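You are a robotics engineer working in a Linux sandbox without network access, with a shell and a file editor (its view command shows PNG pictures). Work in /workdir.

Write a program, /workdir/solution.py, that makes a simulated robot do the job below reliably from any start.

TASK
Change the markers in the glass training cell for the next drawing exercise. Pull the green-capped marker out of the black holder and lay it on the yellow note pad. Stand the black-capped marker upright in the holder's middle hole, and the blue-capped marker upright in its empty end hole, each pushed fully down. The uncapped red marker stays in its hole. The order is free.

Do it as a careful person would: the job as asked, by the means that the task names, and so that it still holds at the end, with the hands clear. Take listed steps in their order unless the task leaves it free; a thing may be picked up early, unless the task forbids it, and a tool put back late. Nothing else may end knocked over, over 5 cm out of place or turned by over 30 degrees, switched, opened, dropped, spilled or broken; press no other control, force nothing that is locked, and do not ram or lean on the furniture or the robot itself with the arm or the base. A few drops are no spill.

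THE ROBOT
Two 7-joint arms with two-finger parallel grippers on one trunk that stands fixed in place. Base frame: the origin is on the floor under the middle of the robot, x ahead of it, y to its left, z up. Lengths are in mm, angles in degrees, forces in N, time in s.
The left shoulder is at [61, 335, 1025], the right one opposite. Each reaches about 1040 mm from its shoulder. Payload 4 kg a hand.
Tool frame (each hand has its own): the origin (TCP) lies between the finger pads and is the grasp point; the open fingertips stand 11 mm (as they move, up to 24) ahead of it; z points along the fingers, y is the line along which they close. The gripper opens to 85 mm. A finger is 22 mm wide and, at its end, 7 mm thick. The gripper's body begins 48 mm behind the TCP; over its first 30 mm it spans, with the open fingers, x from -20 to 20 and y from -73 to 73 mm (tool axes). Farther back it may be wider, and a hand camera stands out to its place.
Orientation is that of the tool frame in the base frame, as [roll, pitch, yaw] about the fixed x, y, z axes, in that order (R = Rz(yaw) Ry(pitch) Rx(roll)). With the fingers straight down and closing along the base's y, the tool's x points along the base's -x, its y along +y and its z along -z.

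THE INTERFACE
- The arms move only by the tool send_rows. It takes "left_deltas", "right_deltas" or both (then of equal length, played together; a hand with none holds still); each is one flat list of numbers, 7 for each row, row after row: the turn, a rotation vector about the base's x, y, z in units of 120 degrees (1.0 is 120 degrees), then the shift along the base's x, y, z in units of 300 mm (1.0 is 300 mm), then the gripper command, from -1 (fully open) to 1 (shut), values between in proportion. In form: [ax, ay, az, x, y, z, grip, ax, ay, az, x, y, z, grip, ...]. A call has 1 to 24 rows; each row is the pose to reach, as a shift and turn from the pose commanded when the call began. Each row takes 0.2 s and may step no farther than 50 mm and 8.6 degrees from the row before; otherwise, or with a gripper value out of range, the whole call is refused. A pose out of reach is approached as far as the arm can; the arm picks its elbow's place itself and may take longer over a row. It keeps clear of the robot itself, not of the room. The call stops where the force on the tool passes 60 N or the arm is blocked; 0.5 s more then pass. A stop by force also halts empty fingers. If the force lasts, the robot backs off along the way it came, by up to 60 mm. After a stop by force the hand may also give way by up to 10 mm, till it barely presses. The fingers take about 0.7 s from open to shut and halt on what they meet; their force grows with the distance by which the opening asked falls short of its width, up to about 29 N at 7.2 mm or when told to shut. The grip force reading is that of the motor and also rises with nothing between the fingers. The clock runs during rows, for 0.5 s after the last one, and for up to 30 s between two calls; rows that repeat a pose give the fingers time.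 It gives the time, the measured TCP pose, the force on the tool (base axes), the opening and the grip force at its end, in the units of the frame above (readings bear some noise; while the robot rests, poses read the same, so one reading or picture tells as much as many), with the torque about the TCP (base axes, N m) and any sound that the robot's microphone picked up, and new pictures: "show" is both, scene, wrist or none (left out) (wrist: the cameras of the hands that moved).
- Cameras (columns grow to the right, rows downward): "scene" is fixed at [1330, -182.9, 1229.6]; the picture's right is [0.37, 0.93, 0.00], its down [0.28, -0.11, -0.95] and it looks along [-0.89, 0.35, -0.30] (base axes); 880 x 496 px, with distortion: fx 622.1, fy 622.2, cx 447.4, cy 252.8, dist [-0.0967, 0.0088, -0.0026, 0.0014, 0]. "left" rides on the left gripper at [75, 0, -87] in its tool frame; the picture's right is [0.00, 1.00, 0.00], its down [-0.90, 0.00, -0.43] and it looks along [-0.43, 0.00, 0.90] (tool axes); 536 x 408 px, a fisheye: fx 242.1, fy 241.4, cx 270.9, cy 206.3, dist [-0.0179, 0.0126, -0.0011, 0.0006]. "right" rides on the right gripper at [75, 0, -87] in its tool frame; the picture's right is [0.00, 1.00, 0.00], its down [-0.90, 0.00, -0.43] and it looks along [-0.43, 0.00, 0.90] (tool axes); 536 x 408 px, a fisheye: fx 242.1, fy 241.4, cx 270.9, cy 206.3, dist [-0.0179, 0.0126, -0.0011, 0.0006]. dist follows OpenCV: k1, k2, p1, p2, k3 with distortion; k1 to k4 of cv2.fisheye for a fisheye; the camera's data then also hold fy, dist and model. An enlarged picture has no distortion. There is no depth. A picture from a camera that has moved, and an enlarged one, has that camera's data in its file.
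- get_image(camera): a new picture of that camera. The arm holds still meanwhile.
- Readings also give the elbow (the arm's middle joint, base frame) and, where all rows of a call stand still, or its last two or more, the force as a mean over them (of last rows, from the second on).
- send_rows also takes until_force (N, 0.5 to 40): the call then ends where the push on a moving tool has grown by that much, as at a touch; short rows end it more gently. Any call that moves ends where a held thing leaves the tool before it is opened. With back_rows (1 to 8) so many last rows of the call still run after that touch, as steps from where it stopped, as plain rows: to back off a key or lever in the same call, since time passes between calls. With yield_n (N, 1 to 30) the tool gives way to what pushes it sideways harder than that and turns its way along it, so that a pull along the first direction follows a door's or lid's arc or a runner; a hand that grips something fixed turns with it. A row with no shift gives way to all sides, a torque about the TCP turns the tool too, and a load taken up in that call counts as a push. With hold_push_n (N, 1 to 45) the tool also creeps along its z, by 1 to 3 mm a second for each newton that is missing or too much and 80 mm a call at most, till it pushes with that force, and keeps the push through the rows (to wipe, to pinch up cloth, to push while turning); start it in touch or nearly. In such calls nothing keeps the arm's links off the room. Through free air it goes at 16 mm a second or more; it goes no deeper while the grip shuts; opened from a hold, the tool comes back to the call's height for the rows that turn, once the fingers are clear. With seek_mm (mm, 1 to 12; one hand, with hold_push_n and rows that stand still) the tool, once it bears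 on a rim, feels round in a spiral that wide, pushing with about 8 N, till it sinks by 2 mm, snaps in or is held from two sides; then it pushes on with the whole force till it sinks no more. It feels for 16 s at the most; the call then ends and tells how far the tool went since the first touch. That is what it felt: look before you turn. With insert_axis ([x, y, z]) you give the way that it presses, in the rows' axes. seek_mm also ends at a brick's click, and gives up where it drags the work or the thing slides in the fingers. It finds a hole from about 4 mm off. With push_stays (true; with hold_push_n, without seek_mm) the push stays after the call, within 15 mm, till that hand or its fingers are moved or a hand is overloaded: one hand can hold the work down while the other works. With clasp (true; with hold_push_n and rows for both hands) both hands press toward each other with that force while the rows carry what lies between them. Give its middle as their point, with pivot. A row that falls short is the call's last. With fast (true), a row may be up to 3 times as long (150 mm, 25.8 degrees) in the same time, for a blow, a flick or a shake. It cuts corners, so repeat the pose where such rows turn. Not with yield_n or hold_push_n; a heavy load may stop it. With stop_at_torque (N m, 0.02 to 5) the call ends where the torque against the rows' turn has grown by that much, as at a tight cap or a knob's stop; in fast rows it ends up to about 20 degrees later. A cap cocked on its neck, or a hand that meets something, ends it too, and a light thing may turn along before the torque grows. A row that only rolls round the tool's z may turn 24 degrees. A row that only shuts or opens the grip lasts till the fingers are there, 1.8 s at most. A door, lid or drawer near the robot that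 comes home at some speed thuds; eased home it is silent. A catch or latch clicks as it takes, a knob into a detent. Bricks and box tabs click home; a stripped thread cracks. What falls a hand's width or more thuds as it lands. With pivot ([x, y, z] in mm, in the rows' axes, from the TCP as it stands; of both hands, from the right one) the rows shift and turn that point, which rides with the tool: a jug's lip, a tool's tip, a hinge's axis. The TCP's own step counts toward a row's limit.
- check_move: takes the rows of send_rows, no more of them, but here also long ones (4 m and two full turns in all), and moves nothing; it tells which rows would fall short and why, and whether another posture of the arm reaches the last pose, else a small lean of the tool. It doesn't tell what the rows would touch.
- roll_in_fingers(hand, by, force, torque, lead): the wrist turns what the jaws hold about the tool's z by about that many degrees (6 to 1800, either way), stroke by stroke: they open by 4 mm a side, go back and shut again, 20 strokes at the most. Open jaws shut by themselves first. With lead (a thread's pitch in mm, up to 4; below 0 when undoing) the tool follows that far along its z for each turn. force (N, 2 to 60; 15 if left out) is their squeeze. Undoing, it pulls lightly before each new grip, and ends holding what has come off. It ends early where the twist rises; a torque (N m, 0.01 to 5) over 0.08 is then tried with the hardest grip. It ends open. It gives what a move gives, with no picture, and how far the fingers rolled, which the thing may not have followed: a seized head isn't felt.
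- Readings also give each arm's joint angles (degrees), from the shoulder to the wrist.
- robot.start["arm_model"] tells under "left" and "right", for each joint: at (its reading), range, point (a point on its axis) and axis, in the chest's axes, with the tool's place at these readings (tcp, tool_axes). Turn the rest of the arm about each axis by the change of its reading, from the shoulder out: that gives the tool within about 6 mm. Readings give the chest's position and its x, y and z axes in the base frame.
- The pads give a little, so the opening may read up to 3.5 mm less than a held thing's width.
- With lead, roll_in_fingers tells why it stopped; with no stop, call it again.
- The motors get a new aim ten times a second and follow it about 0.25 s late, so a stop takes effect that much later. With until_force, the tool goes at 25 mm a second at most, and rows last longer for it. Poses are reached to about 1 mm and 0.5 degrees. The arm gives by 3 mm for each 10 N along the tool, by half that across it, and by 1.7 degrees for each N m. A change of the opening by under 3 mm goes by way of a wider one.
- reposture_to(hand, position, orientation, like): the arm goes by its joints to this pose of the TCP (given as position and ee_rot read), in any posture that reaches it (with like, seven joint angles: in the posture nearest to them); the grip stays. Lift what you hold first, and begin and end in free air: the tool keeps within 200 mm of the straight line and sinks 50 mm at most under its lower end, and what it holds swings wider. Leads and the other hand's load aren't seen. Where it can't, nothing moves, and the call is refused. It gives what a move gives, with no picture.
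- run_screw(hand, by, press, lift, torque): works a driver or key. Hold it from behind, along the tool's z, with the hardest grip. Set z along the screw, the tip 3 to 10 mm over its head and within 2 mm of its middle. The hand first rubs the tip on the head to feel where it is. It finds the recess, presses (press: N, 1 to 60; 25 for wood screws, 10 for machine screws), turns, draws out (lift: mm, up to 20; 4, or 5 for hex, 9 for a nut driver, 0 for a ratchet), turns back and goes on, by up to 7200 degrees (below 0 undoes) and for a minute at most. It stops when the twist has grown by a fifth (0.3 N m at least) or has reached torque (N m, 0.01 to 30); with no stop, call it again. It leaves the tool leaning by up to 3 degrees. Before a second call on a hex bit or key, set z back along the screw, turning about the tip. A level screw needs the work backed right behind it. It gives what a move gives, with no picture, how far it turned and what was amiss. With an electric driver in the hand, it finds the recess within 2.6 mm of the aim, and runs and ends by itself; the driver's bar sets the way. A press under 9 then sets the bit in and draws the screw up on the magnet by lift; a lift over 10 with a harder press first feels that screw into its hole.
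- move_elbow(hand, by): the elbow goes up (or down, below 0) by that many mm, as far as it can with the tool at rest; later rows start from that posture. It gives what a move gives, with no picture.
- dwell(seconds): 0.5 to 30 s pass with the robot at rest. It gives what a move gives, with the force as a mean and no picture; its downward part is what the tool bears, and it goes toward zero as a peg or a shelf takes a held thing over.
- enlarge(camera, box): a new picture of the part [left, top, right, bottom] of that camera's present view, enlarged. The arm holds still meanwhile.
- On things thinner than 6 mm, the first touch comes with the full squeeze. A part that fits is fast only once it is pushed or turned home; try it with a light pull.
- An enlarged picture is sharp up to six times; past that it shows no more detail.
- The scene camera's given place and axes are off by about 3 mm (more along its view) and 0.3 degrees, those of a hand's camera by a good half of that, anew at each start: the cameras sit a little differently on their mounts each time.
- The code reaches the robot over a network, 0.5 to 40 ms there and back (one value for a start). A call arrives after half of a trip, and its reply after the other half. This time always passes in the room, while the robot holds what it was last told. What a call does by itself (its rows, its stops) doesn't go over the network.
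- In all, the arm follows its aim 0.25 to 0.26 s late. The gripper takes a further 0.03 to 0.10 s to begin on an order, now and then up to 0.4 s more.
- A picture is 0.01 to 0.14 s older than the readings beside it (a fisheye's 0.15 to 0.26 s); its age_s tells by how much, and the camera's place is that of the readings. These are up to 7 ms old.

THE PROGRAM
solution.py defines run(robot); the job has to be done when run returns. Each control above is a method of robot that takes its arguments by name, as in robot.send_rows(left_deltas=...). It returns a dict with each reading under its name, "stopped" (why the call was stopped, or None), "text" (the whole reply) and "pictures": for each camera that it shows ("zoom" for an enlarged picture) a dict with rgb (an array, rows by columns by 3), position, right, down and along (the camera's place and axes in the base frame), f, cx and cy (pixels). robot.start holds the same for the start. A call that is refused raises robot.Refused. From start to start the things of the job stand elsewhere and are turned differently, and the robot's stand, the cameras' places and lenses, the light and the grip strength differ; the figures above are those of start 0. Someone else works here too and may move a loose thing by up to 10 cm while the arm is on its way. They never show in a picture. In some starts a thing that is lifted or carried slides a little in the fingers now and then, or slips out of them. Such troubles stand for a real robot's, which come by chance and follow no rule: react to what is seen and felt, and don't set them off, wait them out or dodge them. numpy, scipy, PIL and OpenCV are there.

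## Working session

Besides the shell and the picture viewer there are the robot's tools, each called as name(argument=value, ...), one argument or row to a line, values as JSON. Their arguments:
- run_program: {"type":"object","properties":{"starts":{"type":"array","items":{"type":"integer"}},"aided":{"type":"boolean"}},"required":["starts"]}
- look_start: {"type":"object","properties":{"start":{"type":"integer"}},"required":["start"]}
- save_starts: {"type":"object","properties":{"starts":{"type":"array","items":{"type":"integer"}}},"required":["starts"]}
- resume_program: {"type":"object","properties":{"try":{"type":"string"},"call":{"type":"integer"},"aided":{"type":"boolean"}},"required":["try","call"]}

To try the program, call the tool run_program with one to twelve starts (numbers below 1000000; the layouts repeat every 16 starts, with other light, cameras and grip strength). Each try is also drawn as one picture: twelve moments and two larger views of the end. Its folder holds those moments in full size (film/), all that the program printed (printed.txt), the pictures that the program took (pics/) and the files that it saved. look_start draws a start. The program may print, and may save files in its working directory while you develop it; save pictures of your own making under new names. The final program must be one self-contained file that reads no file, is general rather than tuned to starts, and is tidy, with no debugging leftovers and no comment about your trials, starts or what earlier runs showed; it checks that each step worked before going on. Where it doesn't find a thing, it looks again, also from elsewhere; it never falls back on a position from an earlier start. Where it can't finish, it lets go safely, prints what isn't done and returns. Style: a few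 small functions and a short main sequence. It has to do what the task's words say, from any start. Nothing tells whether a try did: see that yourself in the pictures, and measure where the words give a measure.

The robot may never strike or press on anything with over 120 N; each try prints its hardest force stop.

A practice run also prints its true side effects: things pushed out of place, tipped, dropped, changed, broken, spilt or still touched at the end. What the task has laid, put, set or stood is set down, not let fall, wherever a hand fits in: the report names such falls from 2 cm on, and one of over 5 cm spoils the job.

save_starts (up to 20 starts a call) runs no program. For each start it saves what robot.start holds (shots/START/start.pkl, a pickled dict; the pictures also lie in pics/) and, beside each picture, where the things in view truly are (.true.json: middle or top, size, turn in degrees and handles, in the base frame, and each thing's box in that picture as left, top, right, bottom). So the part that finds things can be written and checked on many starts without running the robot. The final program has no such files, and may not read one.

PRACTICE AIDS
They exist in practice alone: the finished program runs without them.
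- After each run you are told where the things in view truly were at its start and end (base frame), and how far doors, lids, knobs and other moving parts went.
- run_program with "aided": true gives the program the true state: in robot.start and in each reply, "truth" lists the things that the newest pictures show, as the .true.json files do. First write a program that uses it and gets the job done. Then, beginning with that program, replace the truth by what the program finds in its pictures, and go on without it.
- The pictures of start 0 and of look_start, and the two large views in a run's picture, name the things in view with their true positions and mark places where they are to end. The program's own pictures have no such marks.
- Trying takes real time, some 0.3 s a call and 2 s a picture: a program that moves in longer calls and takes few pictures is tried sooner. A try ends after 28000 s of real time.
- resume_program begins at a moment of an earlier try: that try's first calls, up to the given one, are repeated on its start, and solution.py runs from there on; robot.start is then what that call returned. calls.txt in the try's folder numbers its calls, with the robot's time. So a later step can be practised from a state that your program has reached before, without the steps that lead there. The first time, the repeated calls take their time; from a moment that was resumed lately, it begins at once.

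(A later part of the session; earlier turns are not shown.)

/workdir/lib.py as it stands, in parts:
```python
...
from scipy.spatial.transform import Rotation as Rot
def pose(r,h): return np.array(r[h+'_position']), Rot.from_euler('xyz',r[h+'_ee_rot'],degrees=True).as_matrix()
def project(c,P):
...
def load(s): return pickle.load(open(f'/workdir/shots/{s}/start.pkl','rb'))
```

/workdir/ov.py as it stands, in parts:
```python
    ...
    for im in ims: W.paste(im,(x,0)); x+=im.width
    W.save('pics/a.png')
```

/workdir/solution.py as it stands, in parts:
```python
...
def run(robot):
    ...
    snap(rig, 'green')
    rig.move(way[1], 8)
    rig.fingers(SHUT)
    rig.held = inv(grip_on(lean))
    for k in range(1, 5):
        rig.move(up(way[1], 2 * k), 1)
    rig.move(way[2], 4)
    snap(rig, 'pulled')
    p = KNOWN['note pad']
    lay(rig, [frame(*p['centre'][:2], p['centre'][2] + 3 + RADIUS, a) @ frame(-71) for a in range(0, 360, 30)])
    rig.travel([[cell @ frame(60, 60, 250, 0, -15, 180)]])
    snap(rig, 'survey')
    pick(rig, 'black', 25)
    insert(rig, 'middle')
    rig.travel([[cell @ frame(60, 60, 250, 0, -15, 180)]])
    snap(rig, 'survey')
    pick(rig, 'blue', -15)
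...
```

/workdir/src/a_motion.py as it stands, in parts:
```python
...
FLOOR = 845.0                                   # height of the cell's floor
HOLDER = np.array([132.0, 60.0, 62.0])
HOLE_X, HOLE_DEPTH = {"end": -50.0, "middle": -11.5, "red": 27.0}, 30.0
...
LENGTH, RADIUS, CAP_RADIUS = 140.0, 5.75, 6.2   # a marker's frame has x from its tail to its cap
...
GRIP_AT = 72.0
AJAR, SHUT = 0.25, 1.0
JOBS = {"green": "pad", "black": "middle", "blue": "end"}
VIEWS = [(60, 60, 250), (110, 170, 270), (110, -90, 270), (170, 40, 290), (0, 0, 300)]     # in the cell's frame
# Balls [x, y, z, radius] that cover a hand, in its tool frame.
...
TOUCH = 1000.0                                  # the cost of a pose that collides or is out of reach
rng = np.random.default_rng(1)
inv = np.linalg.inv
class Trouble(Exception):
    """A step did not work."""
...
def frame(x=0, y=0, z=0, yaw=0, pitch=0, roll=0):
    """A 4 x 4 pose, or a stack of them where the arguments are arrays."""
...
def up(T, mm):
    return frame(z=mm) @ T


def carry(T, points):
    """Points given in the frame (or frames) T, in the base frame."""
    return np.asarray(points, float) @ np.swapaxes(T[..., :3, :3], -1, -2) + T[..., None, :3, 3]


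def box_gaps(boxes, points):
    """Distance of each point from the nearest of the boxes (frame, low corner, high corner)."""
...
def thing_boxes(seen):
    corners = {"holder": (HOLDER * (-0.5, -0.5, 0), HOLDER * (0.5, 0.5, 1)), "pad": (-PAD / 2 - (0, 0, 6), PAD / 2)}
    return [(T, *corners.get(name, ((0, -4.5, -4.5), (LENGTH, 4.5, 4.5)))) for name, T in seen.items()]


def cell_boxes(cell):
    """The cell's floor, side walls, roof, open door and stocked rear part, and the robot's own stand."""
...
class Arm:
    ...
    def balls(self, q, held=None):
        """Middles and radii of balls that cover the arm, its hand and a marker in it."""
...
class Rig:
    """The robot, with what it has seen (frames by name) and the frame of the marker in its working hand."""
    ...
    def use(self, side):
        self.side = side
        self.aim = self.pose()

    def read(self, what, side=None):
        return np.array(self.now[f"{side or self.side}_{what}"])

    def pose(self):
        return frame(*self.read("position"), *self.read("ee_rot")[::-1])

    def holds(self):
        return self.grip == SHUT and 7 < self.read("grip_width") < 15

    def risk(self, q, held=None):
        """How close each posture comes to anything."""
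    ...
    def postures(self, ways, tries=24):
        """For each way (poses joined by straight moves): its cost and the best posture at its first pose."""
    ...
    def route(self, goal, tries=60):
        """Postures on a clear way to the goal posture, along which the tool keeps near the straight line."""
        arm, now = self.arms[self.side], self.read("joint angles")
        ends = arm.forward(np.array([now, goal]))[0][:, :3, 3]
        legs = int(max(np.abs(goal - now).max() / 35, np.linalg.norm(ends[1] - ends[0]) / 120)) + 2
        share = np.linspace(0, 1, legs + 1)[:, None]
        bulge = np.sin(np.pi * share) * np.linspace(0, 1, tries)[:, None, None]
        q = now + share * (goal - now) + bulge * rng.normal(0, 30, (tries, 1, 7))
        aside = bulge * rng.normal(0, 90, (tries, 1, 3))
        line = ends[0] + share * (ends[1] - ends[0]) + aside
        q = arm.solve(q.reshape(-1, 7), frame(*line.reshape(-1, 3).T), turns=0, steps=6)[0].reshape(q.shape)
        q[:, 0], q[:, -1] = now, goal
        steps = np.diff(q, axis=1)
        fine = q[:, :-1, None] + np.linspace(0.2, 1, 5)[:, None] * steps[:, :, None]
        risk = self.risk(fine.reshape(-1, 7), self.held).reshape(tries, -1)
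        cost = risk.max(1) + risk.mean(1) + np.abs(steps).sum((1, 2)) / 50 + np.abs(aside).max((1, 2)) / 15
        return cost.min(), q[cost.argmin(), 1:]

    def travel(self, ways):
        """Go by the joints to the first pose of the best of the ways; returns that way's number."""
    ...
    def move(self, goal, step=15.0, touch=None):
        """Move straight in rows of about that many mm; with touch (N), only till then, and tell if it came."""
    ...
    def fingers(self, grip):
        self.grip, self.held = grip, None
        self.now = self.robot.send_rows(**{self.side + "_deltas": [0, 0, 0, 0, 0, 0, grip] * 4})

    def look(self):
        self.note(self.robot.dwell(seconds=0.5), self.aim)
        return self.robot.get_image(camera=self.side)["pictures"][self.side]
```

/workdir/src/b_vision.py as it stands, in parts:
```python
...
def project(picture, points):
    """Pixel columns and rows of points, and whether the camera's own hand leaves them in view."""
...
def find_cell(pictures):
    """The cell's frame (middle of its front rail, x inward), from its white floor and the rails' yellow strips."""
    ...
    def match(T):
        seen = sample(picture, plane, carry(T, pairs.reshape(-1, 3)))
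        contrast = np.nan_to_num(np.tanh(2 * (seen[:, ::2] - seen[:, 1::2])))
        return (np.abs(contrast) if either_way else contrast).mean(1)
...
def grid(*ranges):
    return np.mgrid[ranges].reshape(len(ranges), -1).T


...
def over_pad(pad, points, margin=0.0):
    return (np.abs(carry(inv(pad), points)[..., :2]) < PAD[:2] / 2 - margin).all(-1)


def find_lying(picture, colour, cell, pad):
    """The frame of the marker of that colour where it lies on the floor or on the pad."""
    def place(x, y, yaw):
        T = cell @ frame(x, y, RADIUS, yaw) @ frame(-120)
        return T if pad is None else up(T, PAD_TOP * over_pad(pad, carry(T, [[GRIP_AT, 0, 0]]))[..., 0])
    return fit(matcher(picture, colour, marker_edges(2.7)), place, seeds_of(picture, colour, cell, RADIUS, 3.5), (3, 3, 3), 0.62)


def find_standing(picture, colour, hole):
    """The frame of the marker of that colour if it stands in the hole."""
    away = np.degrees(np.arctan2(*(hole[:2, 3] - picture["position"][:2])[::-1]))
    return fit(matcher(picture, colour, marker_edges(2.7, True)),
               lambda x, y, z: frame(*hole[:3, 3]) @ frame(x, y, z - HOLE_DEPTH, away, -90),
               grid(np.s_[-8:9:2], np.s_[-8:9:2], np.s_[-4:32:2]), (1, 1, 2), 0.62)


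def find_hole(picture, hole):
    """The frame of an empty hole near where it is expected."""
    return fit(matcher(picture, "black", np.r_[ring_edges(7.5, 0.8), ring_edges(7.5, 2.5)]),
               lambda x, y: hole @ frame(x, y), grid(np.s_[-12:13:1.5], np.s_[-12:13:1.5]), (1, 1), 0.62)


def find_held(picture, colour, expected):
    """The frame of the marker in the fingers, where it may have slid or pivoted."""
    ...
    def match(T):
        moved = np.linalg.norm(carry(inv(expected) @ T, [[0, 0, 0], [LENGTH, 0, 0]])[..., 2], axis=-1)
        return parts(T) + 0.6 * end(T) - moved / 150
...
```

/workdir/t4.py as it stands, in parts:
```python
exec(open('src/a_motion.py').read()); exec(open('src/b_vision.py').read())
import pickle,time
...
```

```bash
cd /workdir && python - <<'EOF'
import re
s=open('src/a_motion.py').read()
s=s.replace("""        aside = bulge * rng.normal(0, 90, (tries, 1, 3))
""","""        aside = bulge * np.maximum(rng.normal(0, 90, (tries, 1, 3)), (-200, -200, 0))
""")
s=s.replace("""VIEWS = [""","""LEANS = (-45, -30, -15, 0, 10, 20, 30, 40)      # of the hand toward the cap
PECKS = [(0, 0), (0, 2.5), (0, -2.5), (2.5, 0), (-2.5, 0), (0, 5), (0, -5), (2.5, 3), (-2.5, -3), (-2.5, 3), (2.5, -3)]
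VIEWS = [""")
open('src/a_motion.py','w').write(s)
EOF
cat > src/c_steps.py <<'EOF'


# ---------------------------------------------------------------- planning

def grip_on(lean):
    """The tool's pose in a marker's frame, leaning toward the cap, with the fingertips just clear of a table."""
    a = np.radians(lean)
    return frame(GRIP_AT, 0, 24 * np.cos(a) + 11 * abs(np.sin(a)) + 1.5 - RADIUS, 0, lean, 180)


def stands(marker):
    return marker[2, 0] > 0.7


def hole_of(holder, name):
    return holder @ frame(HOLE_X[name], 0, HOLDER[2])


def turned(marker):
    """The frames of a marker with z toward each side from which the hand can come."""
    return marker @ frame(roll=np.arange(0, 360, 15) if stands(marker) else [0])


def goals(seen, name):
    """The frames in which a marker is in place on the pad or in a hole."""
    if name == "pad":
        return seen["pad"] @ frame(0, 0, RADIUS, [-30, -15, 0, 15, 30, 150, 165, 180, 195, 210]) @ frame(-LENGTH / 2)
    return turned(hole_of(seen["holder"], name) @ frame(z=-HOLE_DEPTH, pitch=-90))


def way(marker, grip):
    """The tool's poses for taking or leaving a marker: to look from, to pass open, at it, and lifted."""
    at = marker @ grip
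    if stands(marker):
        return [up(marker @ frame(0, -40, 90) @ grip_on(25), 55), at @ frame(z=-70), at, up(at, 50)]
    return [up(at, 90), up(at, 40), at, up(at, 90)]


def best_leans(rig, markers):
    """For each lean of the hand, the cost of the best way to any of the marker frames."""
    costs = rig.postures([way(marker, grip_on(lean)) for lean in LEANS for marker in markers], 200 // len(markers) + 4)[0]
    return costs.reshape(len(LEANS), -1).min(1) + np.abs(np.array(LEANS) - 20) / 3


def free_spots(rig):
    """Clear places on the floor where the held marker can be laid and then taken with a good grip."""
    spots = grid(np.s_[70:260:45], np.s_[-200:201:40], np.s_[RADIUS:RADIUS + 1], np.s_[0:360:30])
    spots = rig.cell @ frame(*spots.T) @ frame(-GRIP_AT)
    around = cell_boxes(rig.cell)[1:] + thing_boxes(rig.seen) + [(rig.cell, (-99, -355, 0), (0, 355, 9))]
    spots = spots[box_gaps(around, carry(spots, [[x, 0, 0] for x in range(0, 141, 20)])).min(1) > 30]
    costs = sum(rig.postures([way(spot, grip) for spot in spots], 6)[0] for grip in (inv(rig.held), grip_on(20)))
    return spots[np.argsort(costs)[:6]]


def in_place(seen, colour):
    if colour not in seen or not {"holder", "pad"} <= set(seen):
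        return False
    if JOBS[colour] == "pad":
        return not stands(seen[colour]) and over_pad(seen["pad"], carry(seen[colour], [[0, 0, 0], [LENGTH, 0, 0]]), 3).all()
    return stands(seen[colour]) and np.linalg.norm((seen[colour] - goals(seen, JOBS[colour])[0])[:3, 3]) < 16


# ---------------------------------------------------------------- the steps

def locate_cell(robot):
    """The cell's frame; where the first pictures don't show it, the hands rise and tilt up for others."""
    cell = find_cell(robot.start["pictures"].values())
    for _ in range(3):
        if cell is not None:
            break
        rows = [value for k in (1, 2, 3) for value in (0, -0.03 * k, 0, 0, 0, 0.03 * k, -1)]
        robot.send_rows(left_deltas=rows, right_deltas=rows)
        cell = find_cell([robot.get_image(camera=name)["pictures"][name] for name in ("scene", "left", "right")])
    return cell


def park(rig):
    side = 1 if rig.side == "left" else -1
    rig.travel([[frame(220, side * y, 1150, yaw, 0, 180)] for y in (350, 420, 480) for yaw in (150, 180, 210)])


def find(picture, name, seen, cell):
    if name not in JOBS:
        return (find_pad if name == "pad" else find_holder)(picture, cell)
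    for hole in ("end", "middle") if "holder" in seen else ():
        marker = find_standing(picture, name, hole_of(seen["holder"], hole))
        if marker is not None:
            return marker
    return find_lying(picture, name, cell, seen.get("pad"))


def survey(rig):
    """Find the holder, the pad and the markers afresh, from further viewpoints while any is missing."""
    seen, names = {}, ("holder", "pad", *JOBS)
    for view in VIEWS:
        rig.travel([[rig.cell @ frame(*view, yaw, -15, 180)] for yaw in (0, -15, 15)])
        picture = rig.look()
        for name in names:
            if name not in seen and (found := find(picture, name, seen, rig.cell)) is not None:
                seen[name] = found
        if len(seen) == len(names):
            break
    rig.seen = dict(seen, red=goals(seen, "red")[0]) if "holder" in seen else seen


def take(rig, colour, grip):
    """Look at the marker from close by, grip it and lift it."""
    markers = turned(rig.seen[colour])
    marker = markers[rig.travel([way(marker, grip) for marker in markers])]
    found = find(rig.look(), colour, rig.seen, rig.cell)
    if found is None or np.linalg.norm(carry(found - marker, [[0, 0, 0], [LENGTH, 0, 0]]), axis=1).max() > 25:
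        raise Trouble(f"the {colour} marker is not where it was")
    if stands(marker):
        _, behind, at, _ = way(frame(*(found - marker)[:2, 3]) @ marker, grip)
        rig.move(behind)
        blocked = rig.move(at, 4, touch=5)
    else:
        at = found @ grip
        rig.move(up(at, 18))
        rig.move(up(at, -10), 1.2, touch=2)
        blocked = rig.aim[2, 3] > at[2, 3] + 6
        rig.move(up(rig.aim, 2))
    if blocked:
        raise Trouble(f"the fingers met something at the {colour} marker")
    rig.fingers(SHUT)
    if not rig.holds():
        raise Trouble(f"the fingers missed the {colour} marker")
    rig.held, rig.colour = inv(grip), colour
    del rig.seen[colour]
    if stands(marker):
        rig.move(up(rig.aim, 40), 3)
    rig.move(up(rig.aim, 15 if stands(marker) else 90))


def measure_held(rig):
    """Look how the marker lies in the fingers now; returns the picture."""
    picture = rig.look()
    found = find_held(picture, rig.colour, rig.pose() @ rig.held)
    if found is not None:
        rig.held = inv(rig.pose()) @ found
    return picture


def release(rig, marker):
    rig.seen[rig.colour] = rig.aim @ rig.held
    rig.fingers(AJAR)
    rig.move(rig.aim @ frame(z=-70) if stands(marker) else up(rig.aim, 90), 8)


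def lay(rig, places):
    """Set the held marker down flat at one of the places."""
    place = places[rig.travel([way(place, inv(rig.held)) for place in places])]
    measure_held(rig)
    at = place @ inv(rig.held)
    rig.move(up(at, 16))
    if not rig.move(up(at, -12), 1.2, touch=2):
        raise Trouble("the marker met no surface")
    release(rig, place)


def insert(rig, name):
    """Stand the held marker in the hole, feeling for the opening, and push it fully down."""
    places, expected = goals(rig.seen, name), hole_of(rig.seen["holder"], name)
    place = places[rig.travel([way(place, inv(rig.held)) for place in places])]
    hole = find_hole(measure_held(rig), expected)
    if hole is None:
        raise Trouble(f"the {name} hole is not open where it was")
    place = frame(*(hole - expected)[:3, 3]) @ place
    rig.move(up(place @ inv(rig.held), HOLE_DEPTH + 25))
    for sideways, back in PECKS:
        measure_held(rig)
        at = place @ frame(0, sideways, back) @ inv(rig.held)
        rig.move(up(at, HOLE_DEPTH + 7), 5)
        if not rig.move(up(at, HOLE_DEPTH - 10), 1, touch=3):
            break
        rig.move(up(rig.aim, 8), 4)
    else:
        raise Trouble(f"the marker does not enter the {name} hole")
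    if not rig.move(up(at, -10), 1.3, touch=8) or rig.aim[2, 3] > at[2, 3] + 6:
        raise Trouble(f"the marker does not go fully down in the {name} hole")
    release(rig, place)


def transfer(rig, colour):
    """Bring the marker to its goal, or, where no one grip serves both ends, to a better place on the floor."""
    places = goals(rig.seen, JOBS[colour])
    taking = best_leans(rig, turned(rig.seen[colour]))
    both = taking + best_leans(rig, places)
    direct = both.min() < TOUCH
    take(rig, colour, grip_on(LEANS[np.argmin(both if direct else taking)]))
    if direct and stands(places[0]):
        insert(rig, JOBS[colour])
    else:
        lay(rig, places if direct else free_spots(rig))


def let_go(rig):
    """Get the hand clear of everything and empty; a marker still in it is laid down on the floor."""
    if not rig.holds():
        rig.fingers(AJAR)
    if rig.aim[2, 3] < FLOOR + 140:
        rig.move(up(rig.aim, 70), 6)
    if rig.holds():
        lay(rig, free_spots(rig))


def run(robot):
    cell = locate_cell(robot)
    if cell is None:
        return print("Not done: the cell was not found, so no marker was moved.")
    rig = Rig(robot, cell)
    idle, working = sorted(rig.arms, key=lambda side: -np.linalg.norm(rig.arms[side].point[1] - carry(cell, [[150, 150, 0]])))
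    rig.use(idle)
    park(rig)
    rig.use(working)
    for _ in range(14):
        try:
            let_go(rig)
            survey(rig)
            left = [colour for colour in JOBS if not in_place(rig.seen, colour)]
            if not left:
                break
            if not {"holder", "pad", left[0]} <= set(rig.seen):
                raise Trouble("something is not to be seen")
            transfer(rig, left[0])
        except (Trouble, robot.Refused) as trouble:
            print("Trying again:", trouble)
    let_go(rig)
    park(rig)
    print("Not done:" if left else "Done.", *left)
EOF
cat > src/z_debug.py <<'EOF'


# ================================================================ debug layer (development builds only)
import inspect, pickle, time
np.set_printoptions(precision=1, suppress=True, linewidth=220)
SHOTS, DBG = [], {}
_SKIP = {'call', 'note', 'wrapped', 'run', '_run', '<module>', '<lambda>', '_run_code', '_run_module_as_main'}


def _where():
    return '/'.join(f.function for f in inspect.stack(0)[::-1] if f.function not in _SKIP)


def _true(truth, colour):
    for t in truth or []:
        if t['name'] == colour + ' marker':
            caps = np.array([c['centre'] for c in truth if c['name'] == 'marker cap'] or [[0, 0, 0]])
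            d = caps - t['centre']
            d = d[np.argmin(abs(np.linalg.norm(d, axis=1) - 56))]
            if abs(np.linalg.norm(d) - 56) < 3:
                d = d / np.linalg.norm(d)
                return np.array([t['centre'] - 66 * d, t['centre'] + 74 * d])


class Spy:
    def __init__(self, robot):
        self._r, self.start, self.Refused = robot, robot.start, robot.Refused
        DBG['truth'], DBG['n'] = robot.start.get('truth'), 0

    def __getattr__(self, name):
        def call(**k):
            r = getattr(self._r, name)(**k)
            DBG['n'] += 1
            rig = DBG.get('rig')
            DBG['truth'] = r.get('truth')
            if rig is None:
                return r
            s = rig.side
            if name in ('get_image', 'enlarge'):
                pic = list(r['pictures'].values())[0]
                SHOTS.append(dict(tag=_where(), pic=pic, tool=rig.pose(), truth=r.get('truth'), held=rig.held, seen=dict(rig.seen),
                                  cell=rig.cell, colour=getattr(rig, 'colour', None)))
                pickle.dump(SHOTS, open('shots.pkl', 'wb'))
                print(f"#{DBG['n']} SHOT {len(SHOTS) - 1} {_where()}", [(t['name'][:9], t['centre']) for t in r.get('truth') or [] if t['name'] in ('green marker', 'black marker', 'blue marker', 'note pad', 'black marker holder') and 'centre' in t])
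            elif name != 'dwell':
                T = frame(*r[s + '_position'], *r[s + '_ee_rot'][::-1])
                extra = ''
                if rig.held is not None and (ends := _true(r.get('truth'), rig.colour)) is not None:
                    extra = f"inhand {carry(inv(T @ DBG.get('held0', rig.held)), ends).ravel() - [0, 0, 0, 140, 0, 0]}"
                print(f"#{DBG['n']} t{r['clock']:.0f} {_where()} p{np.array(r[s + '_position'])} F{np.array(r[s + '_contact_force'])} w{r[s + '_grip_width']} {extra} {(r['stopped'] or '')[:110]}",
                      r['text'][r['text'].find('sound'):][:80] if 'sound' in r['text'] else '')
            return r
        return call


def _wrap(name, after):
    inner = globals()[name]

    def wrapped(*a, **k):
        out = inner(*a, **k)
        after(out, *a, **k)
        return out
    globals()[name] = wrapped


def _marker_log(kind):
    def after(T, picture, colour, *a):
        ends = _true(DBG.get('truth'), colour)
        if T is not None or kind != 'standing':
            print('    ', kind, colour, f"score {DBG['score']:.2f}", None if T is None else carry(T, [[0, 0, 0], [140, 0, 0]]).ravel(),
                  '' if T is None or ends is None else f"ERR {(carry(T, [[0, 0, 0], [140, 0, 0]]) - ends).ravel()}",
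                  f"vs grip {carry(inv(DBG['rig'].pose() @ DBG['held0']) @ T, [[0, 0, 0], [140, 0, 0]]).ravel() - [0, 0, 0, 140, 0, 0]}" if kind == 'held' and T is not None else '')
    return after


def _thing_log(kind):
    def after(T, *a):
        print('    ', kind, f"score {DBG['score']:.2f}", None if T is None else (T[:3, 3], round(np.degrees(np.arctan2(T[1, 0], T[0, 0])), 1)))
    return after


_fit = fit


def fit(match, place, seeds, spread, least):
    T = _fit(match, place, seeds, spread, -9)
    DBG['score'] = 0 if T is None else match(T[None])[0]
    return T if DBG['score'] > least else None


for _k in ('lying', 'standing', 'held'):
    _wrap('find_' + _k, _marker_log(_k))
for _k in ('holder', 'pad', 'hole'):
    _wrap('find_' + _k, _thing_log(_k))
_wrap('find_cell', lambda T, *a: print('cell', None if T is None else (T[:3, 3], np.degrees(np.arctan2(T[1, 0], T[0, 0])).round(1))))
_wrap('best_leans', lambda c, *a: print('     leans', c))
_take = take


def take(rig, colour, grip):
    DBG['held0'] = inv(grip)
    print('TAKE', colour, 'lean', round(np.degrees(np.arctan2(-grip[2, 0], grip[0, 0]))))
    return _take(rig, colour, grip)


_init = Rig.__init__


def _rig_init(self, *a):
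    DBG['rig'] = self
    _init(self, *a)


Rig.__init__ = _rig_init
_run = run


def run(robot):
    _run(Spy(robot))
    print('cpu', time.process_time())
EOF
cat > build.sh <<'EOF'
#!/bin/sh
cd /workdir
if [ "$1" = final ]; then cat src/a_motion.py src/b_vision.py src/c_steps.py > solution.py
else cat src/a_motion.py src/b_vision.py src/c_steps.py src/z_debug.py $1 > solution.py; fi
python -c "import ast;ast.parse(open('solution.py').read())" && wc -l solution.py
EOF
chmod +x build.sh; ./build.sh
cat > tplan.py <<'EOF'
"""Offline check of planning on the saved starts with a fake robot."""
exec(open('src/a_motion.py').read()); exec(open('src/b_vision.py').read()); exec(open('src/c_steps.py').read())
import pickle,time,json,sys,glob
np.set_printoptions(precision=0,suppress=True,linewidth=200)
class Fake:
    Refused=KeyError
    def __init__(s,start): s.start=start; s.now=dict(start)
    def reposture_to(s,hand,position,orientation,like):
        s.now=dict(s.now); s.now[hand+'_position']=position; s.now[hand+'_ee_rot']=orientation; s.now[hand+'_joint angles']=like; s.now['stopped']=None; return s.now
for n in map(int,sys.argv[1:]):
    st=pickle.load(open(f'shots/{n}/start.pkl','rb'))
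    tr={}
    for f in glob.glob(f'shots/{n}/**/*.true.json',recursive=True):
        j=json.load(open(f)); j=j if isinstance(j,list) else j.get('things',j)
        for t in j: tr[t['name']]=t
    cell=find_cell(st['pictures'].values()); rig=Rig(Fake(st),cell)
    idle, working = sorted(rig.arms, key=lambda side: -np.linalg.norm(rig.arms[side].point[1] - carry(cell, [[150, 150, 0]])))
    rig.use(idle); park(rig); rig.use(working)
    C=cell@inv(frame(567.5,26.5,FLOOR,-1.5))
    H=C@frame(789,282,845,.6)
    rig.seen={'holder':H}
    rig.seen.update(red=goals(rig.seen,'red')[0],green=goals(rig.seen,'end')[0],black=C@frame(672,255,FLOOR+RADIUS,-107.8)@frame(-66),blue=C@frame(766,122,FLOOR+RADIUS,2)@frame(-66))
    p=tr.get('note pad'); rig.seen['pad']=frame(*p['centre'][:2],FLOOR+7,p['yaw']+90) if p else C@frame(695,-78,FLOOR+7,20)
    print(n,working,cell[:3,3],p and (p['centre'],p['yaw'],p.get('size')))
    print('  views',rig.postures([[cell@frame(*v,0,-15,180)] for v in VIEWS],60)[0])
    for c in JOBS:
        t=time.time()
        rig.held=None; rig.travel([[rig.cell @ frame(*VIEWS[0], yaw, -15, 180)] for yaw in (0, -15, 15)])
        places=goals(rig.seen,JOBS[c]); a=best_leans(rig,turned(rig.seen[c])); b=best_leans(rig,places)
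        print('  ',c,a.clip(0,999),b.clip(0,999),round(time.time()-t,1))
        del rig.seen[c]
        if (a+b).min()>TOUCH:
            t=time.time(); rig.held=inv(grip_on(LEANS[a.argmin()])); sp=free_spots(rig)
            cs=[rig.postures([way(s,g) for s in sp])[0] for g in (inv(rig.held),grip_on(20))]
            print('     relay',[( (inv(cell)@s@frame(72))[:2,3], round(np.degrees(np.arctan2(*(inv(cell)@s)[1::-1,0])))) for s in sp[:3]],cs,round(time.time()-t,1))
        rig.seen[c]=places[2]
EOF
python tplan.py 0 1 2 3 10
```

```text
754 solution.py
0 left [570.  25. 845.] ([695.0, -80.0, 850.0], 108.0, [136.0, 203.0, 6.0])
  views [   5.    5. 2024. 2024.    5.]
   green [999. 999. 999.  36.  30.  25.  29.  32.] [ 35.  28.  32. 999. 999.  13.  16.  19.] 4.5
   black [999. 999. 999.  52.  24.  17.  19.  22.] [999. 999. 999.  15.  10.   5.   8.  12.] 3.3
   blue [ 37.  30.  26. 999. 999. 999. 999. 999.] [999. 999. 999.  14.   8.   6.   9.  12.] 3.0
     relay [(array([70., 80.]), -120), (array([70., 40.]), 60), (array([70., 80.]), 60)] [array([16., 12., 12., 12., 27., 13.]), array([11., 15., 17., 19., 14., 12.])] 1.7
1 left [520.  75. 845.] ([637.0, -30.0, 850.0], 137.0, [136.0, 203.0, 6.0])
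  views [ 5.  6.  8. 11.  5.]
   green [999. 999. 999.  36.  30.  26.  28.  32.] [35. 28. 24. 37. 18. 13. 16. 19.] 3.5
   black [999. 999. 999.  45.  24.  17.  19.  22.] [999. 999. 999.  16.  10.   6.   9.  12.] 3.0
   blue [ 37.  30.  26.  40. 999. 999. 999. 999.] [999. 999. 999.  13.  10.   5.  10.  12.] 3.1
2 left [520.  25. 845.] ([709.0, -132.0, 848.0], 129.0, [136.0, 203.0, 6.0])
  views [   6.    6. 2025. 2024.    6.]
   green [999. 999. 999.  36.  31.  25.  29.  31.] [ 35.  40. 999. 999. 999. 999.  25.  20.] 3.4
   black [999. 999. 999.  46.  24.  17.  19.  22.] [999. 999. 999.  15.   9.   5.   8.  13.] 3.1
   blue [ 38.  30.  26. 999. 999. 999. 999. 999.] [999. 999. 999.  14.   8.   6.   8.  13.] 3.0
     relay [(array([70., 40.]), 60), (array([70.,  0.]), 60), (array([70., 40.]), 90)] [array([12., 13., 13., 13., 53., 16.]), array([15., 13., 13., 13., 12., 12.])] 2.6
3 left [565. 130. 845.] ([667.0, 35.0, 850.0], 75.0, [136.0, 203.0, 6.0])
  views [   8.    9.   14. 2028.    7.]
   green [999. 999. 999.  38.  30.  26.  28.  32.] [35. 28. 23. 32. 17. 12. 16. 20.] 3.7
   black [999. 999. 999.  44.  24.  17.  19.  23.] [999. 999. 999.  15.   9.   5.   9.  12.] 3.9
   blue [ 37.  30.  26. 999. 999. 999. 999. 999.] [999. 999. 999.  15.   9.   5.   9.  12.] 3.2
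     relay [(array([ 70., 120.]), -90), (array([115., 120.]), -90), (array([115.,  80.]), 90)] [array([13., 14., 15., 14., 15., 12.]), array([12., 13., 13., 17., 12., 14.])] 2.3Traceback (most recent call last):
  File "/workdir/tplan.py", line 18, in <module>
    rig.use(idle); park(rig); rig.use(working)
                   ~~~~^^^^^
  File "<string>", line 79, in park
  File "<string>", line 198, in travel
Trouble: no clear way for the arm
```

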